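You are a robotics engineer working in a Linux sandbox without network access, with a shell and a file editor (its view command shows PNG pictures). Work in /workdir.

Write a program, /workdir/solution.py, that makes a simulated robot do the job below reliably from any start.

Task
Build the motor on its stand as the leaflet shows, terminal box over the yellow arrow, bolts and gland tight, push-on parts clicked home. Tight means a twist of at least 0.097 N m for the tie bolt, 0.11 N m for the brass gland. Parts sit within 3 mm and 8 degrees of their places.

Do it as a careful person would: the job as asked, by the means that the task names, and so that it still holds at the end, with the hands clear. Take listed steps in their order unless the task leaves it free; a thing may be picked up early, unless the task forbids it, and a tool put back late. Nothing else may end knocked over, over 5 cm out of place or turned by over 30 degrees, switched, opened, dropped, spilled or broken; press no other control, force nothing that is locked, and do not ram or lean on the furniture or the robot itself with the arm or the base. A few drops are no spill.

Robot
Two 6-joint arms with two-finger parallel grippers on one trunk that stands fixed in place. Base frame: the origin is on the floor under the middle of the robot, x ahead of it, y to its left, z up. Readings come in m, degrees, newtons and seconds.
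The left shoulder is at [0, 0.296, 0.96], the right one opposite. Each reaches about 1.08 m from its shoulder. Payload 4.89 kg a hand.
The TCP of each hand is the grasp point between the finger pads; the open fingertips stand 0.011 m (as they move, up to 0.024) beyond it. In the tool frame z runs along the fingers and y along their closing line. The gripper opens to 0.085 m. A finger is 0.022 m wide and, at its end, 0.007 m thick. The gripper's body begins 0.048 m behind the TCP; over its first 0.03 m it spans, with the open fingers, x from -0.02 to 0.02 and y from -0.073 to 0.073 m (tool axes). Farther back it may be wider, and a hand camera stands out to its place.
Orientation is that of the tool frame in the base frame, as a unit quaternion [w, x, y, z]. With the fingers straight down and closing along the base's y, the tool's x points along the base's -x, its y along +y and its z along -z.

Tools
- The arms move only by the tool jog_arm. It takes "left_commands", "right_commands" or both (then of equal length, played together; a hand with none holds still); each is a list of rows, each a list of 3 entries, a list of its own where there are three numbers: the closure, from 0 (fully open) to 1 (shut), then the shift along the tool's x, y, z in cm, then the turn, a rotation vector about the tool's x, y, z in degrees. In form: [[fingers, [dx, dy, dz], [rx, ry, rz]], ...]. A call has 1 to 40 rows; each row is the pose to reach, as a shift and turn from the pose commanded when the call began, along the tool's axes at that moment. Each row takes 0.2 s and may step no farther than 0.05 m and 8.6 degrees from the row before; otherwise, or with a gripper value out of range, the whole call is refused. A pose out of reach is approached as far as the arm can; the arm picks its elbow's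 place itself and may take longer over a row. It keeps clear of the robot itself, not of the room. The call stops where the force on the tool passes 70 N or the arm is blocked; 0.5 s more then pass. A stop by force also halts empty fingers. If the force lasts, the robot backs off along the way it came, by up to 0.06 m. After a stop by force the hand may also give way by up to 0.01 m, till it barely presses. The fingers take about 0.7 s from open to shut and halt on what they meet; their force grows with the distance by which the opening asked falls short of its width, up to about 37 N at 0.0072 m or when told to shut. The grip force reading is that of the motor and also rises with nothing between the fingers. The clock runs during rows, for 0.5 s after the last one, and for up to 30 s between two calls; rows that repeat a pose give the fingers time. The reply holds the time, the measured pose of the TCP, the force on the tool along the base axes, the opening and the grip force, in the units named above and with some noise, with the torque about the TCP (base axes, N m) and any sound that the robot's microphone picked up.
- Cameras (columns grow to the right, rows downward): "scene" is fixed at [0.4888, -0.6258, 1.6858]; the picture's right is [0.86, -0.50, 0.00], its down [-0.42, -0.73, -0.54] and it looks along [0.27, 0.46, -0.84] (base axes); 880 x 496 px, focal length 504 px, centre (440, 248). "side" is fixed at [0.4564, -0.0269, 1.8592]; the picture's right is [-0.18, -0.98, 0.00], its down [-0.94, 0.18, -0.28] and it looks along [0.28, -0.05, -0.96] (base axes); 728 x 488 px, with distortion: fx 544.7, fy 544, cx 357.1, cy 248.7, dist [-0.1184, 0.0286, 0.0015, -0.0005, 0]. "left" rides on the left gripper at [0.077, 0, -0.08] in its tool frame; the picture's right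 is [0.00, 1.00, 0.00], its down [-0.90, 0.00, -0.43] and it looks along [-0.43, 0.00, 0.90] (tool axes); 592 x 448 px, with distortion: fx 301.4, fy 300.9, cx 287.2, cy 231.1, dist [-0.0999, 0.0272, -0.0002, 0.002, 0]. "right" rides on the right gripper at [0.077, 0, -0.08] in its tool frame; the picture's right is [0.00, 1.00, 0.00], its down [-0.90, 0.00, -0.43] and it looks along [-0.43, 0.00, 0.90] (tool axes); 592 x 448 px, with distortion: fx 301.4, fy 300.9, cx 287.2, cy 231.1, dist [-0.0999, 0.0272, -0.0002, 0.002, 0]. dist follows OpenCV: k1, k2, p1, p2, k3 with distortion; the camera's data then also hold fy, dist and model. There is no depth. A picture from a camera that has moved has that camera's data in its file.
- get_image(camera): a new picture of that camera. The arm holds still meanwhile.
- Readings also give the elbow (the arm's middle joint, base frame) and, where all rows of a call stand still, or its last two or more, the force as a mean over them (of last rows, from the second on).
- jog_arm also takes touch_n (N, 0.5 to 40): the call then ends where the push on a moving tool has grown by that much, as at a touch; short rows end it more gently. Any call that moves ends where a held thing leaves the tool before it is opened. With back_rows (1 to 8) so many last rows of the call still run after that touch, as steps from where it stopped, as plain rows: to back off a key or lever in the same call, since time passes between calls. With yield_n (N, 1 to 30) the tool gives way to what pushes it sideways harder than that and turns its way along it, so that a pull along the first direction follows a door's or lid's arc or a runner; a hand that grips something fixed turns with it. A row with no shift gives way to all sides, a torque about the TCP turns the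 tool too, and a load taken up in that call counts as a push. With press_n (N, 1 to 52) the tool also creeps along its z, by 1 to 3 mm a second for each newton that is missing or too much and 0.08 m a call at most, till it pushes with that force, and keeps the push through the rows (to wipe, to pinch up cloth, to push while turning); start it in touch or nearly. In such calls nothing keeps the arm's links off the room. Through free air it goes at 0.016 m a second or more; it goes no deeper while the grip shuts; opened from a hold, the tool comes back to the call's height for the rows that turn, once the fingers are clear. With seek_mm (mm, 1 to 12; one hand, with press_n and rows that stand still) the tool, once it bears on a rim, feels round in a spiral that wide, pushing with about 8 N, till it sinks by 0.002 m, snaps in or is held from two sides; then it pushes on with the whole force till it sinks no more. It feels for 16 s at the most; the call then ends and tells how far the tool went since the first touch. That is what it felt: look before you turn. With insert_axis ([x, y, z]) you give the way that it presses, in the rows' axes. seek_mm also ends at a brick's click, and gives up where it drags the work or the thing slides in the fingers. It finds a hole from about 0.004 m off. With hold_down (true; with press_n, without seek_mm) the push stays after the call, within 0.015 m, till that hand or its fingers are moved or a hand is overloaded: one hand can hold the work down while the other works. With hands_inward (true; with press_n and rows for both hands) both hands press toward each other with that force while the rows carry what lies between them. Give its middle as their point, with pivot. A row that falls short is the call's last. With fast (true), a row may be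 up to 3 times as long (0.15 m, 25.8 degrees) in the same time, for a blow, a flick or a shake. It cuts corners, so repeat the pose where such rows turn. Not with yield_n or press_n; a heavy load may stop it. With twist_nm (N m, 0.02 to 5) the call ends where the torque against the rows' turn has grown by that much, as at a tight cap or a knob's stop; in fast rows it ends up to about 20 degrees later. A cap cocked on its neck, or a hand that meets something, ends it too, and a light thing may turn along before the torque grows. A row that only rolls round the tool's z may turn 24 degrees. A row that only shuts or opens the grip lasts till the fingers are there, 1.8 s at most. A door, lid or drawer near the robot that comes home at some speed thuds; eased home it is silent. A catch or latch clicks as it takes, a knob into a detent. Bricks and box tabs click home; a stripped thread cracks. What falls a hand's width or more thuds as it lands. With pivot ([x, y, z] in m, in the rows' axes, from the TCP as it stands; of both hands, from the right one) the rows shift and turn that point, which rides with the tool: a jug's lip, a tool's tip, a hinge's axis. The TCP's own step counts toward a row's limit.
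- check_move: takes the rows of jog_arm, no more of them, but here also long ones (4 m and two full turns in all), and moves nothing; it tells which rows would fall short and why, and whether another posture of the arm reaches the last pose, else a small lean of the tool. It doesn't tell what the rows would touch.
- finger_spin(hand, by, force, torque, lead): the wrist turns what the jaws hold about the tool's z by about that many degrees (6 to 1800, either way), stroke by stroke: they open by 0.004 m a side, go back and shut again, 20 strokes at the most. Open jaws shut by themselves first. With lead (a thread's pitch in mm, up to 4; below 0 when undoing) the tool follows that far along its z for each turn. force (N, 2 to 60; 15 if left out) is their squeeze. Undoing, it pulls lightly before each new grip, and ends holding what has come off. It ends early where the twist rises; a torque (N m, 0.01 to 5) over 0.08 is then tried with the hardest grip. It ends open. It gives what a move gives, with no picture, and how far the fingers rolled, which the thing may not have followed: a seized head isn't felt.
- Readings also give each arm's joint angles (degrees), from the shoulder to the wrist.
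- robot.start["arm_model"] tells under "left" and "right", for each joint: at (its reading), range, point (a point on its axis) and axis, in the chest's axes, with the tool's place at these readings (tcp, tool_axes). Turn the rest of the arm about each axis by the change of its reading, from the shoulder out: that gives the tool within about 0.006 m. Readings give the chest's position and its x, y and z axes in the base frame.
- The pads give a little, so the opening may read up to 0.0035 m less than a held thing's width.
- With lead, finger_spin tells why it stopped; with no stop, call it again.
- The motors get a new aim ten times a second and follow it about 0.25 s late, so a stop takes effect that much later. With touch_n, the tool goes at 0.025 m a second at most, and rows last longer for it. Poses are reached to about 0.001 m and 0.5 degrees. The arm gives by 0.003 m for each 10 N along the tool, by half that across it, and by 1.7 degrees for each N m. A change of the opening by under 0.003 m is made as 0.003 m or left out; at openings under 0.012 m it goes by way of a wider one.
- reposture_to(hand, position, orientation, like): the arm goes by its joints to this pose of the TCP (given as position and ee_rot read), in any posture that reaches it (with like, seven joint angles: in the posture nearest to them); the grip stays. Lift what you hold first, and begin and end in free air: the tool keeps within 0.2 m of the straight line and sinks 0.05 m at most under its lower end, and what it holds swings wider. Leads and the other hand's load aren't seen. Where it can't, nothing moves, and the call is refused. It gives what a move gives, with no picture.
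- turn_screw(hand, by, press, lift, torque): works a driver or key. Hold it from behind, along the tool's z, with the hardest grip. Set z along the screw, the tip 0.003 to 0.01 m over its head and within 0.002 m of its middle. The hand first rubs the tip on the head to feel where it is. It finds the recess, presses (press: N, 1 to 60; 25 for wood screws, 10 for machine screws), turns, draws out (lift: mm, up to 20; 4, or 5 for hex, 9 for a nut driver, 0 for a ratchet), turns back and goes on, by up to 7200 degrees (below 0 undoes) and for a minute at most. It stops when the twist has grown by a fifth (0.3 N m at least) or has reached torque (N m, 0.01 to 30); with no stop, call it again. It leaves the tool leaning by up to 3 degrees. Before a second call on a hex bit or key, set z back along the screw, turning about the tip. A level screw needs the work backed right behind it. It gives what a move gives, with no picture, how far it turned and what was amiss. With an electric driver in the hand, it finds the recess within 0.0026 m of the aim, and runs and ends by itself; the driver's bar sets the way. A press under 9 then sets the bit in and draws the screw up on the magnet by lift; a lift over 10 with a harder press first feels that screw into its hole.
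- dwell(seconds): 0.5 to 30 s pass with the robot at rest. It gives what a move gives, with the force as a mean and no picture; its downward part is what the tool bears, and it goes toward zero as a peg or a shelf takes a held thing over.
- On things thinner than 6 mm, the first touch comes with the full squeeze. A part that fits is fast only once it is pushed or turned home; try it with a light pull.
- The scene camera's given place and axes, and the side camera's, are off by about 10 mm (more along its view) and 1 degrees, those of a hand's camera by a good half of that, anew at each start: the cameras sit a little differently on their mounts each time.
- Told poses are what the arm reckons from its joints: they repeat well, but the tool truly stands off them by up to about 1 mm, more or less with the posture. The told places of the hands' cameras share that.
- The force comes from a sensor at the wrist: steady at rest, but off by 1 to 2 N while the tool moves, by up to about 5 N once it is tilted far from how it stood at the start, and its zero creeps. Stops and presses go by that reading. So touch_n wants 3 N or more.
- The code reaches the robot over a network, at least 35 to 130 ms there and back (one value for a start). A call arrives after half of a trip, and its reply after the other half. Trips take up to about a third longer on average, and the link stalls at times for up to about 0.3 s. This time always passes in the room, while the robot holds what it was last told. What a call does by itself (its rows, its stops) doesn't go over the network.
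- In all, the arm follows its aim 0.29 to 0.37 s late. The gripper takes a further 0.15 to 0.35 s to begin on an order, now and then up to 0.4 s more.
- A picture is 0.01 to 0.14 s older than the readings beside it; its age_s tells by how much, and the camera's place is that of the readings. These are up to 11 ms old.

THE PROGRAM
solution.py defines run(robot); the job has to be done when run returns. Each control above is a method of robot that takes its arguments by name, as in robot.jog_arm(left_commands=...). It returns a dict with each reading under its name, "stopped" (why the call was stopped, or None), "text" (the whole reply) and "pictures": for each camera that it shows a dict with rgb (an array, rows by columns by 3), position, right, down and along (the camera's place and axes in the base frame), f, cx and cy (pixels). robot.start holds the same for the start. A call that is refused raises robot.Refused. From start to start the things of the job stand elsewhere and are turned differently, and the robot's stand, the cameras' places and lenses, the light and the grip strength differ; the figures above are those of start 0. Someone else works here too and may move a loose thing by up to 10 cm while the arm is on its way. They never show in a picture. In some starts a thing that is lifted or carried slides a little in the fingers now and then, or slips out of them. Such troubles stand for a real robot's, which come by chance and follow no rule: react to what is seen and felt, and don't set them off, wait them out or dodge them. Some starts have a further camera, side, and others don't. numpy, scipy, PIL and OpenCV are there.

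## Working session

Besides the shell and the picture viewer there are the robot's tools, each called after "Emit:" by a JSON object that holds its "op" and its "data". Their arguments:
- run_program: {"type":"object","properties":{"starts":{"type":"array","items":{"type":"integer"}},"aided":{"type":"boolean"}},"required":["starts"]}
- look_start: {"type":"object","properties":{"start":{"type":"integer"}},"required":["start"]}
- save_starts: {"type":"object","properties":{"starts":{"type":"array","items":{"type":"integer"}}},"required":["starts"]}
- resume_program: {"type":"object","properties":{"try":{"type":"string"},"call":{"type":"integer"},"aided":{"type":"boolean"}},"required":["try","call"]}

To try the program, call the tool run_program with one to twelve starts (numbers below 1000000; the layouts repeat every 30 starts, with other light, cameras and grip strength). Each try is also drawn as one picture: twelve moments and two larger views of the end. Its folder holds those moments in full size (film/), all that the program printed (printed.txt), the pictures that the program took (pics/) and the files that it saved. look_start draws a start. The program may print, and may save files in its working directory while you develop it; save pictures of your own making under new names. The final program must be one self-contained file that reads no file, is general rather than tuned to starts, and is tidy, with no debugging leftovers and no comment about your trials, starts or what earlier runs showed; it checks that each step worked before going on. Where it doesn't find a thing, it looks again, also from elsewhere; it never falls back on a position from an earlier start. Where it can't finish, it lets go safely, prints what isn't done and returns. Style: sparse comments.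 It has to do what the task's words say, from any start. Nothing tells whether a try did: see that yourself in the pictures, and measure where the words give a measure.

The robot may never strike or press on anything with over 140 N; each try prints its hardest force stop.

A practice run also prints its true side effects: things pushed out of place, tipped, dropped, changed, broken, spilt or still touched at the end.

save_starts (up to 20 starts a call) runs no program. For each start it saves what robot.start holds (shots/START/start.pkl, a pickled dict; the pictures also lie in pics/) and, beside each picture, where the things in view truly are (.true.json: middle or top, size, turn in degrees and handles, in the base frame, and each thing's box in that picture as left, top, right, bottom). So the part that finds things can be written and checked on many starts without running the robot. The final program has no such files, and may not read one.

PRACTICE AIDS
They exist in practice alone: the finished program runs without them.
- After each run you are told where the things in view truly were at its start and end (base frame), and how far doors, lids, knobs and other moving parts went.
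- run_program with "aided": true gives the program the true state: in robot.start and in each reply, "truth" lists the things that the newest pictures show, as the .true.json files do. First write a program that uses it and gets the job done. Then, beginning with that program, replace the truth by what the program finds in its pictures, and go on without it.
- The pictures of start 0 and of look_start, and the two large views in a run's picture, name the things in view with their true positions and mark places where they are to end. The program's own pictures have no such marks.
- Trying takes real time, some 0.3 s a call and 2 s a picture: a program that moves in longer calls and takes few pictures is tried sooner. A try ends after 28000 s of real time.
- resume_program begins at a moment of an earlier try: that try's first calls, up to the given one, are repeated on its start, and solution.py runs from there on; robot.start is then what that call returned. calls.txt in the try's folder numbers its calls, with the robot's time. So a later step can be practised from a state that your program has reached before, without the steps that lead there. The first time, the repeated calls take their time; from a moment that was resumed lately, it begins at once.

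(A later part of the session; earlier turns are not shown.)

```bash
cd /workdir; cat src/75_carry.py
```

```text
# ---------------------------------------------------------------- carrying things

RELAY_COST, LOOK_COST = 8, 3


def fingertips_at(point, yaw, lean, opening=0):
    """The tool pose that puts the fingertips' lowest edge on the point."""
    rotation = turn(Z, yaw) @ turn(Y, lean) @ DOWN
    return frame(point - rotation @ (-7 * MM * np.sign(lean), 0, tip_depth(opening)), rotation)


class Carrier(Bench):
    def free_places(self, thing, relief):
        """Level spots with room all round and off the stand: a good one for both arms, and one for each."""
        flat = np.abs(relief.bare[::2, ::2] - self.support) < 2 * MM
        flat &= self.outline & (norm(GRID - self.things['stand'].pose[:2, 3]) > 0.135)
        room = cv2.distanceTransform(flat.astype(np.uint8), cv2.DIST_L2, 5) * CELL
        even = cv2.dilate(self.support, disc(1)) == cv2.erode(self.support, disc(1))
        size = np.ptp(thing.shape.points, axis=0).max() / 2
        room[cv2.distanceTransform(even.astype(np.uint8), cv2.DIST_L2, 5) * CELL < size + 8 * MM] = -9
        merit = np.minimum(room, size + 0.045) - 0.04 * norm(GRID - thing.middle[:2])
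        far = [np.maximum(norm(GRID - hand.shoulder[:2]) - 0.8, 0) for hand in self.hands]
        places = []
        for cost in (np.maximum(*far), *far):
            cell = np.unravel_index(np.argmax(merit - 0.3 * cost), merit.shape)
            if room[cell] > size + 5 * MM and all(norm(GRID[cell] - other) > 0.04 for other in places):
                places.append(GRID[cell])
        return places

    def rests(self, thing, relief, holds=None):
        """Stops where the thing may be put down between two carries."""
        stops, tray = [], self.things['tray']
        stop = functools.partial(Stop, thing.kind, relief=relief, hands=self.hands, cost=RELAY_COST, holds=holds)
        places = self.free_places(thing, relief)
        for rest in RESTS.get(thing.kind, (UP,)):
            upright = abs(rest[2, 2]) > 0.9
            if upright and thing.kind == 'rotor':
                stops.append(stop(tray.pose @ frame(np.r_[HOLDER, 10] * MM), guide=tray, depth=45 * MM))
                continue
            turns = range(0, max(PERIODS.get(thing.kind, 0), 1), 30) if upright else range(0, 360, 45)
            stops += [stop(resting(thing.shape, turn(Z, a) @ rest, place, self.support)) for place in places for a in turns]
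        return stops

    def pickup(self, thing, relief):
        light = thing.kind in ('gland', 'block', 'lid') or thing.kind in RESTS and abs(thing.pose[2, 2]) < 0.5
        return Stop(thing.kind, thing.pose, relief, self.hands, skews=(-18, 18) if light else (), tried=thing.tried)

    def plan(self, thing, goals, *without):
        """The cost of getting the thing to a goal, whether one carry does it, and the first carry."""
        relief = self.relief(thing, *without)
        start, ends = self.pickup(thing, relief), goals(relief)
        start.costs += [[LOOK_COST * (thing.seen_by not in (None, hand.name))] for hand in self.hands]
        cost, index, hold, stop = first_move(start, ends, [])
        if cost > 1.5 * RELAY_COST:
            cost, index, hold, stop = first_move(start, ends, self.rests(thing, relief))
        return cost, stop in ends, self.hands[index], start.way(index, hold), stop, stop.way(index, hold)

    def move(self, thing, goals, may_clear=True):
        """Carries the thing to one of the goals, putting it down on the way for another grip if need be."""
        for _ in range(14):
            if thing.lost:
                self.recover(thing)
            cost, direct, hand, (pose, tool, width, gap), stop, (end, _, _, end_gap) = self.plan(thing, goals)
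            note('plan', thing.name, hand.name, cost, 'lean', round(angle(tool[:3, 2], -Z)), 'width', round(width / MM), gap / MM, end_gap / MM, 'direct' if direct else 'relay', end[:3, 3] / MM)
            if cost == np.inf:
                self.make_room(thing, goals, may_clear)
            elif thing.seen_by != hand.name:
                self.inspect(thing, hand, tool, width + 2 * gap)
            else:
                thing.pose = pose
                self.take(thing, hand, tool, width, gap)
                self.deliver(hand, stop, end, width + 2 * end_gap)
                if direct:
                    return hand
        raise Trouble(f'the {thing.name} could not be got to its place')

    def make_room(self, thing, goals, may_clear):
        """Moves away the loose neighbour that keeps the hand from taking or placing the thing, or else drags it free."""
        spots = np.array([thing.middle, self.things['stand'].middle])[:, :2]
        for other in self.known(thing) if may_clear else ():
            if other.loose and norm(spots - other.middle[:2]).min() < 0.17 and self.plan(thing, goals, other)[0] < np.inf:
                return self.set_aside(other)
        thing.lost, relief = True, self.relief(thing)
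        cost, *how = min(self.drags(thing, relief), key=first, default=[np.inf])
        if cost == np.inf:
            raise Trouble(f'there is no way to move the {thing.name}')
        self.drag(thing, *how)

    def drags(self, thing, relief):
        """For a thing that no grasp fits, ways to draw it to where one does, or at least nearer: cost, hand, tool pose and shift."""
        def pickup_cost(by):
            pose = lowered(thing.shape, shifted(thing.pose, by), self.support)
            return min(Stop(thing.kind, pose, relief, self.hands).costs.min(), 150 + by[0] / MM)

        if self.pickup(thing, relief).costs.min() < np.inf:
            return
        body = carry(thing.pose, thing.shape.points)
        top = body[body[:, 2] > body[:, 2].max() - 1 * MM].mean(0)
        for length, direction in itertools.product((25 * MM, 45 * MM, 70 * MM), range(0, 360, 30)):
            by = np.r_[polar(length, direction), 0]
            swept = body + np.linspace(0.2, 1, 9)[:, None, None] * by
            if (relief.bare[cell_of(swept, FINE, relief.bare.shape)] > swept[..., 2] + 2 * MM).any() or not self.outline[cell_of(swept)].all():
                continue
            leans, yaws = np.indices((6, 12)).reshape(2, -1) * [[-9], [30]]
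            tools = np.array([fingertips_at(top + 3 * MM * unit(by), *way) for way in zip(yaws, leans)])
            paths = [np.array([shifted(tool, share * by) for tool in tools]) for share in (0, 0.5, 1)]
            crowding = np.max([relief.crowding(path, 0) for path in paths], 0) + (leans / 16) ** 2
            costs = np.array([crowding + np.max([hand.strain(path, relief, 0.03) for path in paths], 0) for hand in self.hands])
            if costs.min() < np.inf:
                index, way = np.unravel_index(costs.argmin(), costs.shape)
                yield costs.min() + pickup_cost(by) + length / (10 * MM), self.hands[index], tools[way], by

    def drag(self, thing, hand, tool, by):
        note('drag', thing.name, hand.name, by / MM, 'lean', angle(tool[:3, 2], -Z))
        if self.touch(hand, tool, 0):
            hand.press(4, by=by)
        hand.rise(0.03)
        thing.pose = shifted(thing.pose, by)

    def touch(self, hand, tool, opening):
        """Brings the fingertips down to about that pose. Returns whether they met something."""
        above = shifted(tool, 0.018 * Z)
        self.travel(hand, above, opening)
        hand.settle(above)
        return hand.feel(shifted(tool, -9 * MM * Z), 5, 1.5 * MM)

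    def set_aside(self, thing, to_come=()):
        def elsewhere(relief):
            return self.rests(thing, Relief(relief.bare, [(thing.shape, thing.pose), *to_come]))

        self.move(thing, elsewhere, may_clear=False)

    def take(self, thing, hand, tool, width, gap):
        """Grips the thing and lifts it."""
        above = shifted(tool, 0.03 * Z)
        self.travel(hand, above, width + 2 * gap)
        hand.settle(above, gap / 5)
        thing.seen_by = None
        thing.tried.append(tool)
        tip = carry(tool, tip_depth(width) * Z)
        low = tip[2] - self.support[cell_of(tip)] < 3.2 * MM and angle(tool[:3, 2], -Z) < 17
        blocked = hand.feel(shifted(tool, -1 * MM * low * Z), 7, 3 * MM) and apart(hand.pose, tool)[0] > 2.5 * MM
        if not blocked:
            hand.set_fingers(0)
            if thing.kind == 'seal' and width / 2 < hand.opening < width - 3 * MM:
                # With no pin in it the rubber squashes, so it is held lightly.
                hand.set_fingers(width + 2 * gap)
                hand.set_fingers(width - 1 * MM)
        excess = 1.2 * MM if thing.kind in ('block', 'lid') else 3.5 * MM
        if blocked or not width - 4.5 * MM < hand.opening < width + excess:
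            hand.set_fingers(width + 2 * gap)
            hand.rise(0.04)
            raise Trouble(f'the fingers did not close on the {thing.name}')
        for each in self.hands:
            each.clicked = False
        grip = inverse(hand.pose) @ thing.pose
        grip[1, 3] -= carry(grip, carry(inverse(thing.pose), tool[:3, 3]))[1]
        hand.load, hand.grip, hand.width = thing, grip, hand.opening
        hand.rise(max(self.relief().depth(carry(thing.pose, thing.shape.points)) * (thing.kind in ('bolt', 'rotor')), 0) + 0.025)
        self.check_grip(hand)

    def check_grip(self, hand, view=None):
        """Finds how the load sits in the fingers now. It is trouble if it has turned in them."""
        view, thing = view or hand.look(), hand.load
        rating, pose = held_pose(thing.kind, view, self.scenery())
        turned_by = apart(pose, view.tool @ hand.grip)[1]
        note('grip', thing, pose, rating, 'turned', turned_by, (pose - view.tool @ hand.grip)[:3, 3] / MM, views=[view])
        hand.grip = inverse(view.tool) @ pose
        if turned_by > 12 or rating < 0.3:
            raise Trouble(f'the {thing.name} sits badly in the fingers')

    def deliver(self, hand, stop, pose, opening):
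        if stop.guide:
            self.insert(hand, pose, stop.guide, stop.depth)
            self.let_go(hand, opening)
        else:
            self.travel(hand, shifted(pose @ inverse(hand.grip), 0.025 * Z))
            self.check_grip(hand)
            self.put_down(hand, pose, opening)

    def put_down(self, hand, pose, opening):
        thing, tool = hand.load, pose @ inverse(hand.grip)
        if not hand.jog(leg(hand.pose, shifted(tool, 5 * MM * Z), 5 * MM), touch_n=6):
            hand.feel(shifted(tool, -12 * MM * Z), 3, 0.8 * MM)
        self.let_go(hand, opening)
        thing.pose = lowered(thing.shape, tidied(thing.kind, thing.pose, self.support), self.support)

    def let_go(self, hand, opening):
        hand.give_up_load()
        hand.set_fingers(opening)
        hand.rise(0.03)

    def unload(self, hand):
        """Puts the load down on a free spot, as nearly level as the grip allows."""
        thing, index = hand.load, self.hands.index(hand)
        thing.pose, relief = hand.pose @ hand.grip, self.relief()
        holds = [np.array([value]) for value in (inverse(hand.grip), hand.width, 6 * MM, 0)]
        stops = [stop for stop in self.rests(thing, relief, holds) if stop.costs[index, 0] < np.inf and not stop.guide]
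        if stops:
            pose = min(stops, key=lambda stop: stop.costs[index, 0]).way(index, 0)[0]
        else:
            place = min(self.free_places(thing, relief), key=lambda place: norm(place - hand.shoulder[:2]))
            pose = resting(thing.shape, thing.pose[:3, :3], place, self.support)
        self.travel(hand, shifted(pose @ inverse(hand.grip), 0.04 * Z))
        self.put_down(hand, pose, hand.width + 12 * MM)

    def aim(self, hand, pose, guide, height):
        """Brings the load that high over its place and sights both. Returns the place as it is seen."""
        tool = shifted(pose @ inverse(hand.grip), height * Z)
        ahead = unit(np.cross(tool[:3, 1], -Z))
        self.travel(hand, hand.within_reach(shifted(tool, 0.01 * Z - 0.07 * ahead)), land=False)
        views = [hand.look()]
        self.travel(hand, tool)
        views.append(hand.look())
        self.check_grip(hand, views[1])
        seen, met, length = fit(guide.shape, guide.pose, views, (1.5, 1.5, 1, 0, 0, 0.7 * (guide.kind in PERIODS)), self.scenery(guide))
        seen[2, 3] = guide.pose[2, 3]
        note('guide', guide, seen, met, length, (seen - guide.pose)[:3, 3] / MM, views=views)
        return seen @ inverse(guide.pose) @ pose

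    def insert(self, hand, pose, guide, depth):
        """Lowers the load into or over the guide till it is at the pose. A lightly held one is only brought to the mouth."""
        firm = hand.closure == 1
        for _ in range(3):
            place = self.aim(hand, pose, guide, depth + 0.025)
            hand.settle(shifted(place @ inverse(hand.grip), (depth + (7 if firm else 0.5) * MM) * Z))
            if not firm or self.sink(hand, pose[2, 3]):
                return
            hand.rise(pose[2, 3] + depth + 0.02 - hand.foot)
        hand.load.tried.append(pose @ inverse(hand.grip))
        raise Trouble(f'the {hand.load.name} does not go in')

    def sink(self, hand, floor):
        """Presses the load down, feeling for the hole wherever it stops short. Returns whether it got to the floor."""
        hand.feel(shifted(hand.pose, (floor - hand.foot - 1 * MM) * Z), 6, 2 * MM)
        note('felt', (hand.foot - floor) / MM)
        seeks = 0
        while (left := hand.foot - floor) > 1.5 * MM and seeks < 3:
            hand.press(7, int(min(left / MM, 78) / 2.5) + 6)
            note('pressed', (hand.foot - floor) / MM)
            if hand.foot - floor > max(left - 2 * MM, 1.5 * MM):
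                self.check_grip(hand)
                if hand.foot - floor > 1.5 * MM:
                    hand.press(14, 5, seek_mm=3 + seeks)
                    note('sought', (hand.foot - floor) / MM)
                    seeks += 1
        return hand.foot - floor < 2.4 * MM
```

```bash
cd /workdir; cat src/80_job.py
```

```text
# ---------------------------------------------------------------- the job

# The parts in the leaflet's order: what each goes into or over, its place on the stand,
# and the heights of its foot (mm) where it starts to go in and where it comes to rest.
Step = collections.namedtuple('Step', 'name guide at mouth rest')
AXIS = (0, 0)
STEPS = (
    Step('flange', 'stand', AXIS, 42, 35), Step('bearing', 'flange', AXIS, 55, 47.6),
    Step('stator', 'flange', AXIS, 52, 43), Step('rotor', 'stator', AXIS, 76, 12.6),
    Step('second bearing', 'rotor', AXIS, 188, 122.6), Step('washer', 'rotor', AXIS, 188, 132.6),
    Step('shield', 'rotor', AXIS, 188, 118),
    *(Step(name, 'shield', EARS[k], 130, 51) for name, k in zip(BOLTS, (0, 2, 1, 3))),
    Step('capacitor', 'stator', CUP, 77, 51), Step('block', 'stator', BOX, 91, 69), Step('gland', 'stator', BOSS, 92, 92),
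    Step('lid', 'stator', BOX, 103, 87), Step('seal', 'rotor', AXIS, 188, 144), Step('fan', 'rotor', AXIS, 188, 153),
    Step('collar', 'rotor', AXIS, 188, 180), Step('cowl', 'rotor', AXIS, 190, 127),
)
# The height of the foot when tight, the pitch, how high the fingertips stand on the screw, and its width across flats.
Screw = collections.namedtuple('Screw', 'seat pitch grip flats')
SCREWS = {'bolt': Screw(45 * MM, 1.0, 92 * MM, 13 * MM), 'gland': Screw(87 * MM, 1.5, 16 * MM, 20 * MM)}
# The opening of the fingers for the push: those that push along the shaft stand astride it.
PUSH_FITS = {'lid': 0, 'fan': 14 * MM, 'collar': 13 * MM, 'cowl': 0}
PUSHES = (34, 46)
TRIES = 8


def fingertip_holds(kind, opening):
    """Tool poses with the fingertips on the middle of the part's top, in the form of grasps."""
    top = SHAPES[kind].points[:, 2].max() * Z
    tools = [fingertips_at(top, yaw, lean, opening) for yaw in range(0, PERIODS.get(kind, 30), 30) for lean in (0, 8, -8, 16, -16, 24, -24)]
    return [np.array(tools), *np.tile([[opening], [0], [0]], len(tools))]


class Builder(Carrier):
    def place_of(self, step, height):
        """The part's pose with its foot at that height (mm), lined up with its guide."""
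        guide, stand = self.things[step.guide], self.things['stand']
        keyed = guide if guide.kind in PERIODS else self.things['stator']
        yaw = heading(stand.pose[:3, 0])
        yaw += wrapped(heading(keyed.pose[:3, 0]) - yaw, 90)
        return frame((*guide.pose[:2, 3], BENCH), turn(Z, yaw)) @ frame(np.r_[step.at, height] * MM)

    def clear_stand(self):
        """Sets aside what stands where the motor will be, or could not be picked up from beside it."""
        motor = [(self.things[step.name].shape, self.things['stand'].pose @ frame(np.r_[step.at, step.rest] * MM)) for step in STEPS]
        footprint = Relief(0 * self.ground, motor[:3]).levels[-1] > BENCH
        for count, step in enumerate(STEPS):
            thing = self.things[step.name]
            if thing in self.known() and thing.loose and step.name in FREE_STANDING:
                relief = self.relief(thing)
                now, later = (self.pickup(thing, r).costs.min() for r in (relief, Relief(relief.bare, motor[:count])))
                if later > now + RELAY_COST or count and footprint[cell_of(carry(thing.pose, thing.shape.points), FINE, footprint.shape)].any():
                    self.set_aside(thing, motor[:count])

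    def install(self, step):
        thing = self.things[step.name]

        def goals(relief):
            heights = [step.rest + above for above in (0, 2, 4.5, 7, 10) if step.rest + above < step.mouth - 2 or not above]
            return [Stop(thing.kind, self.place_of(step, height), relief, self.hands, 0.7 * (height - step.rest),
                         self.things[step.guide], (step.mouth - height) * MM, tried=thing.tried) for height in heights]

        if norm(thing.pose[:2, 3] - self.place_of(step, 0)[:2, 3]) > 0.02 or not self.seated(step):
            thing.loose = True
            if not self.seated(step, self.move(thing, goals)):
                raise Trouble(f'the {thing.name} is not in its place')
        if thing.kind in SCREWS:
            self.tighten(thing, SCREWS[thing.kind])
        if thing.name in PUSH_FITS:
            self.push_home(thing)

    def seated(self, step, hand=None):
        """Looks whether the part is down in its place, from all sides if it seems not to be, and notes where it is."""
        thing, place = self.things[step.name], self.place_of(step, step.rest)
        rotation = hand.pose[:3, :3] if hand else turn(Y, -10) @ DOWN
        hand = hand or self.nearest_hand(place[:3, 3])
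        top = carry(place, thing.shape.points[:, 2].max() * Z)
        expected = min(alike(thing.kind, place), key=lambda way: apart(way, thing.pose)[1])
        lowest = (SCREWS[thing.kind].seat / MM - step.rest if thing.kind in SCREWS else 0) - 3.5
        views, thing.seen_by = [], None
        for shots in ([(rotation, 0.175, 38), (rotation, 0.16, 3)], [(side, 0.175, 22) for side in SIDES]):
            views += [self.look_at(hand, top, *shot) for shot in shots]
            rating, pose = pose_on_axis(thing.kind, expected, (step.mouth - step.rest) * MM, views, self.scenery(thing))
            offset = centre_of(thing.kind, pose) - centre_of(thing.kind, expected)
            note('seated', thing, pose, rating, offset / MM, views=views)
            thing.lost = rating < (FAINT if thing.kind == 'bolt' else SURE)
            thing.loose = thing.lost or norm(offset[:2]) > 4 * MM or not lowest < offset[2] / MM < 3 or angle(pose[:3, 2], Z) > 5
            if not thing.loose:
                height = place[2, 3] + (min(offset[2], 0) if thing.kind in SCREWS else 0)
                thing.pose = frame((*(place[:2, 3] + offset[:2] / 2), height), turn(Z, heading(pose[:3, 0])))
                return True
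        if not thing.lost:
            thing.pose = pose
        return False

    def fingertips_on(self, thing, opening):
        """Sets fingertips lightly on top of the thing. Returns the hand and a function for the height of the thing's foot."""
        stop = Stop(thing.kind, shifted(thing.pose, 2 * MM * Z), self.relief(thing), self.hands, holds=fingertip_holds(thing.kind, opening))
        if stop.costs.min() == np.inf:
            raise Trouble(f'the top of the {thing.name} is out of reach')
        index, hold = np.unravel_index(stop.costs.argmin(), stop.costs.shape)
        hand, (pose, tool, _, _) = self.hands[index], stop.way(index, hold)
        if not self.touch(hand, tool, opening):
            hand.rise(0.03)
            raise Trouble(f'the fingertips did not meet the {thing.name}')
        return hand, lambda: (hand.pose @ inverse(tool) @ pose)[2, 3]

    def push_home(self, thing):
        """Pushes on the part till its click is heard. If none comes, the part is taken off again."""
        pusher, foot = self.fingertips_on(thing, PUSH_FITS[thing.name])
        note('touch', thing.name, (foot() - BENCH) / MM)
        for force in PUSHES:
            pusher.press(force, 8)
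            note('push', force, (foot() - BENCH) / MM, pusher.clicked, versus(SPY, thing.kind, thing.pose))
            if home := any(hand.clicked for hand in self.hands):
                break
        pusher.press(3, 6)
        pusher.rise(0.03)
        pusher.set_fingers(0.06)
        if not home:
            thing.loose = True
            self.set_aside(thing)
            raise Trouble(f'the {thing.name} did not click home')

    def turning_pose(self, thing, screw):
        """The hand and the pose from which it can best swing a stroke round the seated screw: upright, if it reaches so."""
        head, relief, options = np.r_[thing.pose[:2, 3], BENCH + screw.seat + screw.grip], self.relief(thing), []
        for lean, yaw in itertools.product((0, 4, 7, 10, 13, 16), range(0, 360, 15)):
            rotation = turn(Z, yaw) @ turn(Y, -lean) @ DOWN
            tool = frame(head + 0.1 * MM * lean * Z - rotation[:, 2] * tip_depth(screw.flats), rotation)
            stroke = np.array([swung(tool, Z, -a, head) for a in range(0, STROKE + 1, 15)])
            cost = np.minimum(relief.crowding(stroke, screw.flats + 9 * MM), 20).mean() + lean + 30 * (lean > 0)
            options += [(cost + hand.strain(stroke, relief, 0.02).max(), hand, tool) for hand in self.hands
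                        if np.abs(np.diff(hand.posture(stroke)[1])).max() < 90]
        cost, hand, tool = min(options, key=first)
        note('spin', thing.name, hand.name, cost, 'lean', angle(tool[:3, 2], -Z), 'roll', hand.posture(tool)[1])
        if cost == np.inf:
            raise Trouble(f'the {thing.name} is out of reach')
        return hand, tool

    def tighten(self, thing, screw):
        hand, tool = self.turning_pose(thing, screw)
        to_go = thing.pose[2, 3] - BENCH - screw.seat
        start = shifted(tool, to_go * Z)
        self.travel(hand, shifted(start, 0.02 * Z), screw.flats + 12 * MM)
        hand.settle(shifted(start, 0.02 * Z))
        if hand.feel(start, 5, 3 * MM) and apart(hand.pose, start)[0] > 2.5 * MM:
            hand.rise(0.025)
            raise Trouble(f'the fingers did not get round the {thing.name}')
        if angle(tool[:3, 2], -Z) < 1 and to_go > 1.5 * MM:
            hand.spin(to_go / MM / screw.pitch + 1, screw.pitch)
            hand.set_fingers(screw.flats + 9 * MM)
            to_go = 0
        for strokes in range(int((to_go / MM / screw.pitch + 3) * 360 / STROKE)):
            start = shifted(tool, max(to_go - strokes * screw.pitch * MM * STROKE / 360, 0) * Z)
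            hand.jog(route(hand.arc(hand.pose, start)) + [start])
            if tight := hand.wrench(start, thing.pose[:3, 3], screw.flats):
                break
        hand.rise(0.025)
        thing.pose[2, 3] = BENCH + screw.seat
        hand, foot = self.fingertips_on(thing, 0)
        proud = foot() - BENCH - screw.seat
        note('screwed', tight, (foot() - BENCH) / MM, versus(SPY, thing.kind, thing.pose))
        hand.rise(0.025)
        if not tight or abs(proud) > 2.2 * MM:
            raise Trouble(f'the {thing.name} is not tight')

    def free_hands(self):
        for hand in self.hands:
            if hand.load:
                self.unload(hand)

    def persist(self, action, *arguments):
        """Tries an action again after trouble, with empty hands."""
        for _ in range(TRIES):
            try:
                self.free_hands()
                return action(*arguments)
            except (Trouble, ValueError, cv2.error) as trouble:
                print(f'Trouble: {trouble}.')
                note('TROUBLE', str(trouble), '' if isinstance(trouble, Trouble) else __import__('traceback').format_exc())
                reason = str(trouble)
        raise Trouble(reason)

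    def withdraw(self):
        for hand in self.hands:
            self.persist(self.park, hand)


def run(robot):
    builder, to_do = Builder(robot), list(STEPS)
    try:
        builder.persist(builder.survey)
        while to_do:
            if builder.things['stator'].loose:
                builder.persist(builder.clear_stand)
            builder.persist(builder.install, to_do[0])
            to_do.pop(0)
            note('DONE', len(STEPS) - len(to_do))
        print('The motor is built.')
    except Trouble as trouble:
        print(f'Stopped, as {trouble}. Not done: {", ".join(step.name for step in to_do)}.')
    try:
        builder.withdraw()
    except Trouble as trouble:
        print(f'The hands are not clear, as {trouble}.')
```

```bash
cd /workdir; cat dev/log.py; cat dev/strip.py; cat nt.sh tr.sh tmp/dr.sh
```

```text
# ---- development aids
import pickle, os, time, sys
np.set_printoptions(precision=1, suppress=True, linewidth=200)
KINDS={'motor flange':'flange','stator frame':'stator','rear shield':'shield','small rotor':'rotor','sealed bearing':'bearing','preload washer':'washer','shaft seal':'seal','motor capacitor':'capacitor','terminal block':'block','tie bolt':'bolt','brass gland':'gland','terminal box lid':'lid'}
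class Spy:
    def __init__(self, robot, calls=0):
        global SPY; SPY = self
        self.__dict__.update(robot=robot, calls=calls, images=0, truth=[], log=open('log.txt', 'w', buffering=1), start=robot.start, Refused=robot.Refused)
    def __getattr__(self, name):
        f = getattr(self.robot, name)
        def call(**k):
            try: r = f(**k)
            except self.Refused as e:
                print('   # REFUSED', name, e, file=self.log); raise
            self.calls += 1
            if r.get('truth') is not None: self.truth = r['truth']
            if name == 'get_image':
                self.images += 1
                print(self.calls, 'image', k['camera'], self.images, file=self.log)
            else:
                h = k.get('hand') or ('right' if 'right_commands' in k else 'left')
                opts = {a: (np.round(b, 2).tolist() if isinstance(b, list) else b) for a, b in k.items() if 'commands' not in a}
                rows = k.get(h + '_commands')
                extra = [l for l in r['text'].split('\n') if not l.startswith(('t:', 'left_', 'right_', 'chest', 'truth', 'stopped')) and 'joints allow' not in l]
                print(self.calls, f"{r['t']:.0f}s", name, h[0], len(rows) if rows else '', opts or '', 'p', np.array(r[h + '_position']) * 1000, 'F', np.array(r[h + '_force']),
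                      f"o {r[h + '_opening'] * 1000:.1f} g {r[h + '_grip_force']:.0f}", (r['stopped'] or '').replace('the force on the tool changed by as much as was asked; the commanded pose now lies on the row\'s line, as far along as the tool got', 'touch').replace('stopped in ', ''), ' | '.join(extra)[:400], file=self.log)
            return r
        return call
    def note(self, *a): print('   #', *a, file=self.log)
def centre(kind, pose):
    return carry(pose, np.array([-0.019, -0.022, 0.04]) if kind == 'stator' else SHAPES[kind].middle)
def versus(spy, kind, pose):
    T = [t for t in spy.truth if KINDS.get(t['name']) == kind]
    if not T: return 'no truth'
    c = centre(kind, pose); t = min(T, key=lambda t: norm(t['centre'] - c))
    return f"est-true {(c - t['centre']) / MM} tilt {angle(pose[:3, 2], Z):.1f}/{t['tilt']} yaw {heading(pose[:3, 0]):.1f}/{t['yaw']} true {np.array(t['centre']) * 1000} {np.array(t['foot_top_z']) * 1000 - 725}"
def save(spy, bench):
    def plain(v):
        if isinstance(v, Thing): return ('thing', v.name)
        if isinstance(v, Hand): return ('hand', v.name)
        return v
    d = {'calls': spy.calls, 'bench': {k: v for k, v in bench.__dict__.items() if k not in ('hands', 'things')},
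         'hands': [{k: plain(v) if k != 'reading' else {a: c for a, c in v.items() if a not in ('pictures', 'truth')} for k, v in h.__dict__.items() if k not in ('robot', 'colours') and not callable(v)} for h in bench.hands],
         'things': {n: {k: plain(v) for k, v in t.__dict__.items() if k != 'shape'} for n, t in bench.things.items()}}
    big = {k: d['bench'].pop(k) for k in list(d['bench']) if isinstance(d['bench'][k], np.ndarray) and d['bench'][k].size > 1000}
    if 'big' not in spy.__dict__:
        spy.big = os.path.abspath('big.npz'); np.savez_compressed(spy.big, **big, **{h.name: h.colours for h in bench.hands})
    d['big'] = spy.big
    pickle.dump(d, open(f'state{spy.calls}.pkl', 'wb'))
    spy.note('saved', spy.calls)
def load(robot, path, cls=None):
    d = pickle.load(open(path, 'rb')); spy = Spy(robot, d['calls']) if robot else None; big = dict(np.load(d['big']))
    if spy: spy.big = d['big']
    bench = object.__new__(cls or Bench); bench.__dict__.update(d['bench']); bench.things = {}; bench.hands = []
    for n, t in d['things'].items():
        bench.things[n] = o = object.__new__(Thing); o.__dict__.update(t); o.shape = SHAPES[o.kind]
    for h in d['hands']:
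        o = object.__new__(Hand); o.__dict__.update(h); o.robot = spy; o.colours = big.pop(o.name); bench.hands.append(o)
    for o in bench.hands + list(bench.things.values()):
        for k, v in o.__dict__.items():
            if isinstance(v, tuple) and len(v) == 2 and isinstance(v[0], str) and v[0] == 'thing': o.__dict__[k] = bench.things[v[1]]
    bench.__dict__.update(big)
    return spy, bench
SPY = BUILDER = None
def note(*a, views=None):
    if SPY is None: return
    a = list(a)
    if views is not None:
        record = dict(tag=a[0], name=a[1].name, kind=a[1].kind, pose=a[2], before=a[1].pose, rest=a[3:], truth=SPY.truth, call=SPY.calls,
                      things={t.name: t.pose for t in BUILDER.known(a[1])}, grips={h.name: h.grip for h in BUILDER.hands if h.load},
                      views=[dict(number=v.number, hand=v.hand.name, mount=v.hand.mount, tool=v.tool, opening=v.opening, held=[p for _, p in v.held]) for v in views])
        with open('records.pkl', 'ab') as f: pickle.dump(record, f)
        a.append('pics ' + ','.join(str(v.number) for v in views[-3:]))
    if len(a) > 2 and isinstance(a[1], Thing):
        a = [a[0], a[1].name, *a[3:], versus(SPY, a[1].kind, a[2]) if a[2] is not None else 'NONE']
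    SPY.note(*[round(float(v), 2) if isinstance(v, (float, np.floating)) else v.name if isinstance(v, Thing) else v for v in a])
    if a[0] == 'DONE': save(SPY, BUILDER)
real_look, real_init, real_run = Hand.look, Bench.__init__, run
def look(self):
    view = real_look(self); view.number = SPY.images
    return view
def init(self, robot):
    global BUILDER; BUILDER = self; real_init(self, robot)
Hand.look, Bench.__init__ = look, init
RESUME = None
def run(robot):
    global STEPS
    cv2.setNumThreads(1)
    t = time.time()
    if RESUME:
        path, done = RESUME
        spy, old = load(robot, path, Builder)
        Builder.survey = lambda self: self.__dict__.update(old.__dict__)
        Hand.__init__ = lambda *a: None
        STEPS = STEPS[done:]
    else:
        spy = Spy(robot)
    try:
        real_run(spy)
    finally:
        spy.note('cpu', round(time.process_time()), 'real', round(time.time() - t), 'rss', __import__('resource').getrusage(0).ru_maxrss // 1024)
def run(robot):
    spy, b = load(robot, '/workdir/runs/024_start17/state361.pkl', Builder)
    global BUILDER; BUILDER = b
    thing, screw = b.things['first bolt'], SCREWS['bolt']
    hand, tool = b.spinning_pose(thing, screw)
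    above = shifted(tool, 0.02 * Z)
    b.travel(hand, above, 0.025); hand.settle(above); hand.feel(tool, 5, 3 * MM)
    def tq(tag): print(tag, np.round(hand.read('wrist_torque'), 3).tolist(), hand.read('force'), round(hand.opening / MM, 1), hand.reading['stopped'], versus(spy, 'bolt', thing.pose)[-60:], hand.reading['text'].partition('heard')[2])
    for _ in range(2): hand.jog([hand.pose] * 4); tq('open')
    hand.set_fingers(0); tq('shut')
    for k in range(16):
        hand.jog(leg(hand.pose, swung(hand.pose, Z, -4, hand.pose[:3, 3]))); hand.jog([hand.pose] * 3); tq(k)
    hand.set_fingers(0.025); hand.jog(leg(hand.pose, tool))
    for torque in (0.3, 0.6, 1.5):
        hand.command('finger_spin', hand=hand.name, by=200, torque=torque, lead=0.1); print(hand.reading['text'][-200:]); hand.look(); tq(torque)
#!/bin/bash
# notes of the newest run of a start: nt.sh START [regex] [width]
grep -E "${2:-#|heard}" $(ls -d /workdir/runs/*_start$1 | tail -1)/log.txt | grep -v '# saved' | sed -E 's/  +/ /g; s/jog_arm //; s/, .insert_axis.: \[[^]]*\]//; s/ true \[[^]]*\]//; s/\[ /[/g; s/ \]/]/g; s/^ # //; s/est-true/e/' | cut -c1-${3:-200}
#!/bin/bash
# context of troubles: tr.sh START BEFORE AFTER [regex] [max]
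grep -v -E '# (held|axis|tidied|saved|wrench)' $(ls -d /workdir/runs/*_start$1 | tail -1)/log.txt | grep -m ${5:-99} -B$2 -A$3 -E "${4:-TROUBLE}" | sed -E 's/  +/ /g; s/jog_arm //; s/, .insert_axis.: \[[^]]*\]//; s/\[ /[/g; s/ \]/]/g; s/^ # //; s/est-true/e/; s/ \(.* hand\)//' | cut -c1-200
#!/bin/bash
# per drop: the troubles and finds that follow
for n in "$@"; do echo "== $n"; ./nt.sh $n '# (DROP|search|GAVE|TROUBLE|DONE)' 260 | sed -E 's/array//g; s/pics [0-9,]+//; s/ yaw [^ ]*//' | awk '
/^DROP/{on=1; split($0,a,"]"); printf "\n%s]", a[1]; next}
/^DONE/{next}
!on{next}
/^search/{sub(/^search /,""); sub(/ e \[/," e["); printf " {%s}", substr($0,1,52); next}
/^TROUBLE/{ if ($0 !~ /slipped/) {sub(/^TROUBLE /,""); gsub(/the |there is /,""); printf " !%s", substr($0,1,34)} else printf " ~"; next}
/^GAVE/{printf " GAVEUP"}' | sed -E 's/(\{[^}]*\})( \{[^}]*\}){3,} (\{[^}]*\})/\1..\3/g' | cut -c1-420; echo; done
```

```bash
cd /workdir; cat src/00_head.py src/40_hand.py src/70_cell.py
```

```text
"""Builds the small motor on its stand in the order of the leaflet."""
import collections
import functools
import itertools
import operator

import cv2
import numpy as np
from scipy.optimize import least_squares
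from scipy.spatial.transform import Rotation

MM = 0.001
X, Y, Z = np.eye(3)
first = operator.itemgetter(0)


class Trouble(Exception):
    """A step did not go as planned."""


# ---------------------------------------------------------------- poses

def turn(axis, degrees):
    return cv2.Rodrigues(np.asarray(axis, float) * np.radians(degrees))[0]


def frame(position=(0, 0, 0), rotation=None):
    pose = np.eye(4)
    pose[:3, 3] = position
    if rotation is not None:
        pose[:3, :3] = rotation
    return pose


def inverse(pose):
    return frame(-pose[:3, :3].T @ pose[:3, 3], pose[:3, :3].T)


def carry(pose, points):
    return np.asarray(points) @ pose[:3, :3].T + pose[:3, 3]


def shifted(pose, by):
    return frame(pose[:3, 3] + by, pose[:3, :3])


def nudged(pose, step, pivot):
    """The pose turned by the rotation vector step[3:] about pivot and moved by step[:3]."""
    rotation = cv2.Rodrigues(np.array(step[3:], float))[0]
    return frame(pivot + step[:3] - rotation @ pivot, rotation) @ pose


def swung(pose, axis, degrees, pivot):
    return nudged(pose, np.r_[0, 0, 0, np.radians(degrees) * unit(axis)], pivot)


def rotvec(rotation):
    return Rotation.from_matrix(rotation).as_rotvec()


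def between(a, b, share):
    rotation = cv2.Rodrigues(share * rotvec(b[:3, :3] @ a[:3, :3].T))[0] @ a[:3, :3]
    return frame(a[:3, 3] + share * (b[:3, 3] - a[:3, 3]), rotation)


def apart(a, b):
    """Distance and angle (degrees) between two poses."""
    return norm(a[:3, 3] - b[:3, 3]), np.degrees(norm(rotvec(a[:3, :3].T @ b[:3, :3])))


def norm(v):
    return np.linalg.norm(v, axis=-1)


def unit(v):
    v = np.asarray(v, float)
    return v / np.maximum(norm(v), 1e-12)[..., None]


def angle(a, b):
    return np.degrees(np.arccos(np.clip(unit(a) @ unit(b), -1, 1)))


def heading(v):
    return np.degrees(np.arctan2(v[1], v[0]))


def wrapped(degrees, period=360):
    return (degrees + period / 2) % period - period / 2


def polar(radius, degrees):
    return radius * np.array([np.cos(np.radians(degrees)), np.sin(np.radians(degrees))])



# ---------------------------------------------------------------- one arm

OPENINGS = (0, 0.0087, 0.0173, 0.0304, 0.0344, 0.0424, 0.0644, 0.0851)
CLOSURES = (1, 0.9, 0.8, 0.65, 0.6, 0.5, 0.25, 0)
WIDE = OPENINGS[-1]
DOWN = np.diag([-1.0, 1, -1])
STEP, SWING = 0.04, 7.0
ROLL_LIMIT = 172.5
HEADROOM = 14 * MM
STROKE, FIRM_TWIST = 60, 0.24


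def eased(count):
    """Shares of the way for each row of a move that starts and ends gently."""
    speeds = np.r_[0.3, 0.7, np.ones(max(count - 2, 0)), 0.7, 0.3]
    return np.cumsum(speeds) / speeds.sum()


def route(poses, step=STEP):
    """Rows along a line of poses."""
    lengths = np.cumsum([0] + [max(d / step, a / SWING, 1e-6) for d, a in map(apart, poses[:-1], poses[1:])])
    places = np.interp(eased(int(np.ceil(lengths[-1]))) * lengths[-1], lengths, np.arange(len(poses)))
    return [between(poses[i], poses[i + 1], place - i) for place in places for i in [min(int(place), len(poses) - 2)]]


def leg(a, b, step=STEP, least=0.0):
    return route([a, b], step) if apart(a, b)[0] >= least else []


class Hand:
    def __init__(self, robot, name):
        self.robot, self.name, self.reading = robot, name, robot.start
        self.side = 1 if name == 'left' else -1
        self.closure, self.mount, self.colours = 0.0, MOUNT, None
        self.load, self.grip, self.width, self.clicked = None, None, 0.0, False
        model = robot.start['arm_model'][name]
        points, across = np.array(model['point']), unit(model['axis'][1])
        tcp, along = np.array(model['tcp']), unit(model['tool_axes'][2])
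        self.length = (tcp - points[5]) @ along
        wrist = tcp - self.length * along
        self.upper, self.fore, self.link = (norm(np.cross(a - b, across)) for a, b in (
            (points[3], points[1]), (points[4], points[3]), (wrist, points[4])))
        self.offset = (wrist - points[0]) @ across
        self.shoulder = points[0] @ np.array(robot.start['chest axes']) + robot.start['chest position']

    def read(self, key):
        return np.array(self.reading[f'{self.name}_{key}'], float)

    @property
    def pose(self):
        return frame(self.read('position'), Rotation.from_quat(np.roll(self.read('ee_rot'), -1)).as_matrix())

    @property
    def opening(self):
        return min(max(float(self.read('opening')), 0.0), WIDE)

    def posture(self, poses):
        """For tool poses: the reach to spare, the wrist's roll, and points on the wrist's and forearm's axes."""
        along, wrist = poses[..., :3, 2], poses[..., :3, 3] - self.length * poses[..., :3, 2]
        way = wrist - self.shoulder
        bearing = np.arctan2(way[..., 1], way[..., 0]) - np.arcsin(np.clip(self.offset / norm(way[..., :2]), -1, 1))
        across = np.stack([-np.sin(bearing), np.cos(bearing), 0 * bearing], -1)
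        out = unit(np.cross(along, across))
        joint = wrist - self.link * out
        end = joint - self.offset * across
        span = norm(end - self.shoulder)
        roll = np.degrees(np.arctan2((poses[..., :3, 1] * out).sum(-1), -(poses[..., :3, 0] * out).sum(-1)))
        back = unit(self.shoulder - end)
        bend = np.arccos(np.clip((self.fore ** 2 + span ** 2 - self.upper ** 2) / (2 * self.fore * span), -1, 1))[..., None]
        forearm = np.cos(bend) * back + np.sin(bend) * np.cross(across, back)
        limbs = np.stack([wrist, joint, (joint + end) / 2, end, end + 0.1 * forearm, end + 0.2 * forearm], -2)
        return self.upper + self.fore - span, roll, limbs

    def strain(self, tools, relief, rise):
        """For each tool pose, the cost of the arm's posture there and that much higher up."""
        raised = tools.copy()
        raised[:, 2, 3] += rise
        slack, roll, limbs = self.posture(tools)
        slack = np.minimum(slack, self.posture(raised)[0])
        fine = (slack > 6 * MM) & (np.abs(roll) < ROLL_LIMIT) & (relief.depth(limbs, True) < -0.065)
        return np.where(fine, 3 * np.exp(-np.abs(slack) / (15 * MM)) + (roll / 150) ** 2 + (roll / 160) ** 36, np.inf)

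    @property
    def foot(self):
        return (self.pose @ self.grip)[2, 3]

    def command(self, control, **arguments):
        try:
            self.reading = getattr(self.robot, control)(**arguments)
        except self.robot.Refused as refusal:
            raise Trouble(f'the {self.name} arm refused: {refusal}') from refusal
        self.listen(self.reading)
        if self.load and ('left the tool' in (self.reading['stopped'] or '') or self.opening < self.width / 2):
            thing = self.give_up_load()
            thing.lost = True
            raise Trouble(f'the {thing.name} slipped out of the fingers')

    def listen(self, reply):
        self.clicked |= any(word in reply['text'].partition('heard:')[2] for word in ('snap', 'click'))

    def give_up_load(self):
        thing, self.load = self.load, None
        thing.pose = self.pose @ self.grip
        return thing

    def jog(self, poses, opening=None, origin=None, **options):
        """Runs through the poses, a row each, from where the tool is or is taken to be. Returns why it stopped, if it did."""
        if opening is not None:
            self.closure = float(np.interp(opening, OPENINGS, CLOSURES))
        poses = list(poses)
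        while poses:
            back, rows = inverse(self.pose if origin is None else origin), []
            while poses and len(rows) < 40:
                step = back @ poses[0]
                spin = np.degrees(rotvec(step[:3, :3]))
                if rows and norm(spin) > 120:
                    break
                rows.append([self.closure, (100 * step[:3, 3]).tolist(), spin.tolist()])
                poses.pop(0)
            self.command('jog_arm', **{f'{self.name}_commands': rows}, **options)
            if self.reading['stopped']:
                return self.reading['stopped']
        return None

    def press(self, force, rows=6, by=0 * Z, **options):
        """Pushes straight down with that force while the tool stands for so many rows, or shifts by so much."""
        start = self.pose
        poses = leg(start, shifted(start, by), 3 * MM) if by.any() else [start] * rows
        self.jog(poses, press_n=force, insert_axis=(-start[2, :3]).tolist(), **options)

    def spin(self, turns, pitch):
        """Runs a screw in between upright fingers till it draws tight."""
        for _ in range(int(turns / 2) + 1):
            self.command('finger_spin', hand=self.name, by=720, torque=0.1, lead=pitch)
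            if self.reading['stopped']:
                break

    def wrench(self, tool, centre, flats):
        """One stroke round an upright hexagon with the hardest grip, and back with open fingers.
        Returns whether it stuck fast: the twist is high, or the corners force the fingers apart."""
        self.jog([self.pose] * 3)
        idle, idle_twist = self.read('force'), self.read('wrist_torque')[2]
        stroke, least, stuck = [tool], np.inf, False
        self.set_fingers(0)
        if abs(self.opening - flats) > 4 * MM:
            self.set_fingers(flats + 9 * MM)
            raise Trouble('the fingers did not close on the hexagon')
        while len(stroke) <= STROKE / 10 and not stuck:
            give = np.clip(self.read('force') - idle, -6, 6) * (0.1, 0.1, 0) * MM
            least, centre = min(least, self.opening), centre + give
            steps = [swung(shifted(stroke[-1], give), Z, -a, centre) for a in (5, 10, 10, 10)]
            self.jog(steps, origin=stroke[-1])
            stroke.append(steps[-1])
            forced_apart = least < flats + 0.9 * MM and self.opening > least + 0.7 * MM
            stuck = forced_apart or self.read('wrist_torque')[2] - idle_twist > FIRM_TWIST
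            note('wrench', len(stroke), self.opening / MM, self.read('wrist_torque')[2] - idle_twist, self.read('force') - idle, versus(SPY, 'bolt' if flats < 0.015 else 'gland', frame(centre - 0.08 * Z))[-52:])
        self.set_fingers(flats + 9 * MM)
        self.jog(route(stroke[::-1]))
        return stuck

    def set_fingers(self, opening):
        self.jog([self.pose], opening)
        self.jog([self.pose] * 2)

    def rise(self, by):
        goal = self.within_reach(shifted(self.pose, by * Z))
        self.jog(leg(self.pose, goal, 12 * MM) + [goal])

    def feel(self, goal, force, step=1.2 * MM):
        """Creeps to the goal. Returns whether it touched something first."""
        return bool(self.jog(leg(self.pose, goal, step) + [goal], touch_n=force))

    def look(self):
        reply = self.robot.get_image(camera=self.name)
        self.listen(reply)
        return View(reply['pictures'][self.name], self)

    def within_reach(self, pose):
        """The pose, drawn toward the shoulder as far as need be."""
        for _ in range(4):
            lack = max(5 * MM - self.posture(pose)[0], 0)
            pose = shifted(pose, 1.1 * lack * unit((self.shoulder - pose[:3, 3]) * (1, 1, 0)))
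        return pose

    def arc(self, a, b):
        """Poses from a to b that turn about the vertical the way the wrist can."""
        shortest = wrapped(heading(b[:3, 1]) - heading(a[:3, 1]))
        for swing in (shortest, shortest - np.copysign(360, shortest)):
            level, shares = frame(b[:3, 3], turn(Z, -swing) @ b[:3, :3]), np.linspace(0, 1, 61)
            poses = np.array([between(a, level, share) for share in shares])
            for pose, share in zip(poses, shares):
                pose[:3, :3] = turn(Z, share * swing) @ pose[:3, :3]
            if np.abs(np.diff(self.posture(poses)[1])).max() < 90:
                break
        return poses

    def travel(self, goal, relief, opening=None, land=True):
        """Goes up, across and down to the goal, clear of the relief with all that the hand holds.
        Without land, it stays as high over the goal as it must to keep clear."""
        points = np.vstack([part[::3] for width in (self.opening, opening or self.opening) for part in hand_points(round(width / MM))])
        if self.load:
            points = np.vstack([points, carry(self.grip, self.load.shape.points)])
        start = self.pose
        way = self.arc(start, goal)
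        for _ in range(2):
            need = np.array([pose[2, 3] + max(relief.depth(carry(pose, points)) + HEADROOM, 0) for pose in way])
            way[:, 2, 3] = np.minimum(np.maximum.accumulate(need), np.maximum.accumulate(need[::-1])[::-1])
            way[:, 2, 3] = (way[:, 2, 3] - 4 * MM * np.abs(np.subtract.outer(*[np.arange(len(way))] * 2))).max(1)
            way = np.array([self.within_reach(pose) for pose in way])
        goal = goal if land else way[-1]
        if self.jog(leg(start, way[0], least=2 * MM)) or self.jog(route(way) + leg(way[-1], goal, least=2 * MM) + [goal], opening):
            raise Trouble(f'the {self.name} arm was stopped on its way: {self.reading["stopped"]}')

    def settle(self, goal, tolerance=0.4 * MM):
        """Comes to a goal close by, always from the same side, since the joints stick a little."""
        away = 4 * MM * Z + 2 * MM * unit(np.cross(Z, goal[:3, 3] - self.shoulder))
        for _ in range(4):
            self.jog(leg(self.pose, shifted(goal, away), 10 * MM) + [shifted(goal, share * away) for share in (1, 0.6, 0.2, 0, 0)])
            distance, degrees = apart(self.pose, goal)
            if distance + degrees * MM < 1.5 * tolerance:
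                break


# ---------------------------------------------------------------- what is where on the bench

# Each hand's viewpoints (x, y, yaw, pitch): a first round, and a second one for what the first has missed.
ROUNDS = (((0.8, 0.54, -70, 0), (0.78, 0.4, 0, 0), (0.76, 0.12, -10, 0), (0.8, 0.02, 70, 0), (0.9, 0.12, 135, 12), (0.93, 0.4, 160, 15)),
          ((0.88, 0.58, 60, 8), (0.9, 0.28, 0, 10), (0.86, 0, -30, 10), (0.62, 0, -20, 0), (0.62, 0.26, 20, 0), (0.64, 0.55, 0, 0)))
SIDES = [turn(Y, -pitch) @ turn(Z, yaw) @ DOWN for yaw, pitch in ((-120, 10), (0, 0), (120, 10))]
FREE_STANDING = ('flange', 'cowl', 'stator', 'shield', 'fan', 'block', 'lid', 'gland', 'capacitor', 'rotor')
BOLTS = ('first bolt', 'second bolt', 'third bolt', 'fourth bolt')
# The least rating of a fit, and that for a bolt in a hole, of which little shows.
SURE, FAINT = 0.65, 0.38


class Bench:
    def __init__(self, robot):
        self.hands = [Hand(robot, name) for name in ('left', 'right')]
        self.things = {}
        self.ground = np.full(2 * np.array(GRID.shape[:2]), BENCH + 0.19, np.float32)
        self.support = np.full(GRID.shape[:2], BENCH)
        self.outline = None

    def known(self, *without):
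        left_out = (*without, *(hand.load for hand in self.hands))
        return [thing for thing in self.things.values() if thing not in left_out and not thing.lost]

    def scenery(self, *without):
        return [(thing.shape, thing.pose) for thing in self.known(*without)]

    def relief(self, *without):
        return Relief(self.ground, self.scenery(*without))

    def nearest_hand(self, point):
        return min(self.hands, key=lambda hand: norm(hand.shoulder - point))

    def park(self, hand):
        aside = frame((0.45, 0.62 * hand.side, 1.03), DOWN)
        if apart(hand.pose, aside)[0] > 0.02:
            hand.travel(aside, self.relief())

    def travel(self, hand, goal, opening=None, land=True):
        """Moves one hand, with the other one out of the way."""
        self.park(self.hands[hand is self.hands[0]])
        hand.travel(goal, self.relief(), opening, land)

    def look_at(self, hand, point, rotation, distance, slant, opening=None):
        """A picture of the point from that distance, along a line slanted that many degrees from the tool's z."""
        eye = point - distance * rotation @ turn(Y, -slant) @ Z
        self.travel(hand, hand.within_reach(frame(eye - rotation @ hand.mount[:3, 3], rotation)), opening, land=False)
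        return hand.look()

    def overview(self, viewpoints):
        views = []
        for hand in self.hands:
            for x, y, yaw, pitch in viewpoints:
                goal = frame((x, y * hand.side, 1.03), turn(Y, -pitch) @ turn(Z, yaw * hand.side) @ DOWN)
                self.travel(hand, goal, WIDE, land=False)
                views.append(hand.look())
        return views

    def survey(self):
        views = self.overview(ROUNDS[0])
        for hand in self.hands:
            own = [view for view in views if view.hand is hand]
            calibrate(hand, own)
            hand.colours = colour_table(own)
        outline, backdrop = bench_map(views)
        self.outline = outline & ~backdrop
        for name in ('tray', 'stand'):
            self.things[name] = thing = Thing(name, np.eye(4), lost=True)
            if not self.search(thing, views, self.outline):
                views += self.overview(ROUNDS[1])
                if not self.search(thing, views, self.outline):
                    raise Trouble(f'the {name} is not to be found')
            inside = carry(inverse(thing.pose), np.dstack([GRID, self.support + 5 * MM]))
            self.support[thing.shape.solids[0].distance(inside) < 0] = BENCH + 10 * MM
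        tray = self.things['tray'].pose
        for name, at in PEGS.items():
            self.things[name] = Thing(name, tray @ frame(np.r_[at, 22] * MM))
        for name, hole in zip(BOLTS, self.rack()):
            self.things[name] = Thing(name, hole)
        for name in FREE_STANDING:
            self.things[name] = Thing(name, self.things['stand'].pose, lost=True)
        if not self.search_lost(views, self.outline):
            self.search_lost(views + self.overview(ROUNDS[1]), self.outline)
        slope = cv2.distanceTransform(backdrop.astype(np.uint8), cv2.DIST_L2, 3) * CELL * 2
        self.ground = (BENCH + backdrop * np.minimum(0.05 + slope, 0.29)).astype(np.float32).repeat(2, 0).repeat(2, 1)

    def search(self, thing, views, allowed, perched=False, least=SURE):
        """Looks for a thing on the bench and its plates or, if perched, on top of the known things."""
        others, support = self.scenery(thing), self.support
        if perched:
            support = cv2.dilate(Relief(0 * self.ground + BENCH, others).bare[::2, ::2].astype(float), disc(1))
            allowed = allowed & (cv2.dilate(support - self.support, disc(3)) > 5 * MM)
        for view in views:
            draw_ground(view, *([[]] if perched else [others, self.outline]))
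        rating, pose = find(thing.kind, views, others, allowed, support)
        for hole in self.rack() if thing.kind == 'bolt' else ():
            near = best_views(views, hole[:3, 3] + 0.09 * Z, 4)
            if near and all(apart(hole, other.pose)[0] > 0.01 for other in self.known() if other.kind == 'bolt'):
                rating, pose = max((rating, pose), upright_bolt(hole, near, others), key=first)
        note('search', thing, pose, rating, views=views)
        if rating > least + 0.1 * perched:
            thing.pose, thing.lost, thing.seen_by = tidied(thing.kind, pose, support), False, None
        return not thing.lost

    def search_lost(self, *how):
        return all([self.search(thing, *how) for thing in self.things.values() if thing.lost])

    def rack(self):
        return [self.things['tray'].pose @ frame(np.r_[at, 10] * MM) for at in RACK]

    def confirm(self, thing, views):
        """Fits a loose thing near where it was. Returns whether it is still there."""
        others = self.scenery(thing)
        for view in views:
            draw_ground(view, others, self.outline)
        if in_hole := thing.kind == 'bolt' and thing.pose[2, 2] > 0.95:
            rating, pose = upright_bolt(thing.pose, views, others)
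        else:
            rating, pose = explain(thing.kind, [thing.pose], views, others, self.support, 5)
        note('confirm', thing, pose, rating, views=views)
        thing.lost = rating < (FAINT if in_hole else SURE)
        if not thing.lost:
            pose = tidied(thing.kind, pose, self.support)
            drop = (centre_of(thing.kind, pose) - centre_of(thing.kind, thing.pose))[2]
            if abs(drop) < 3.5 * MM < abs(clearance(thing.shape, pose, self.support)):
                pose = shifted(pose, -drop * Z)  # heights are known better than they are seen
            thing.pose = fit(thing.shape, pose, views, (2, 2, 0, 0, 0, 2), others)[0]
            note('tidied', thing, thing.pose)
        return not thing.lost

    def inspect(self, thing, hand, tool, opening):
        """Looks at a loose thing from near by, before that hand takes it."""
        point = np.r_[thing.middle[:2], max(tool[2, 3], thing.middle[2] + 0.02)]
        views = [self.look_at(hand, point, tool[:3, :3], distance, slant, opening) for distance, slant in ((0.19, 3), (0.17, 31))]
        while self.confirm(thing, views):
            if thing.kind != 'block' or screw_contrast(thing.pose, views) > 0 or thing.pose[2, 2] < -0.7 or len(views) > 4:
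                thing.seen_by = hand.name
                return
            views.append(self.look_at(hand, point, turn(Z, heading(thing.pose[:3, 2]) + 180) @ DOWN, 0.185, 36))

    def recover(self, thing):
        """Finds a thing that has fallen or was moved: round its last place, and then all over the bench."""
        place = np.r_[thing.middle[:2], BENCH]
        views = [self.look_at(self.nearest_hand(place), place, side, 0.335, 15, WIDE) for side in SIDES]
        for other in self.known():
            if other.loose and norm(other.middle[:2] - place[:2]) < 0.1:
                self.confirm(other, views)
        allowed, rounds = self.outline & (norm(GRID - place[:2]) < 0.2), list(ROUNDS)
        while not any(self.search_lost(views, allowed, perched, SURE + 0.07 * len(rounds)) for perched in (False, True)) and rounds:
            views, allowed = views + self.overview(rounds.pop(0)), self.outline
        if thing.lost:
            raise Trouble(f'the {thing.name} is not to be found')
```

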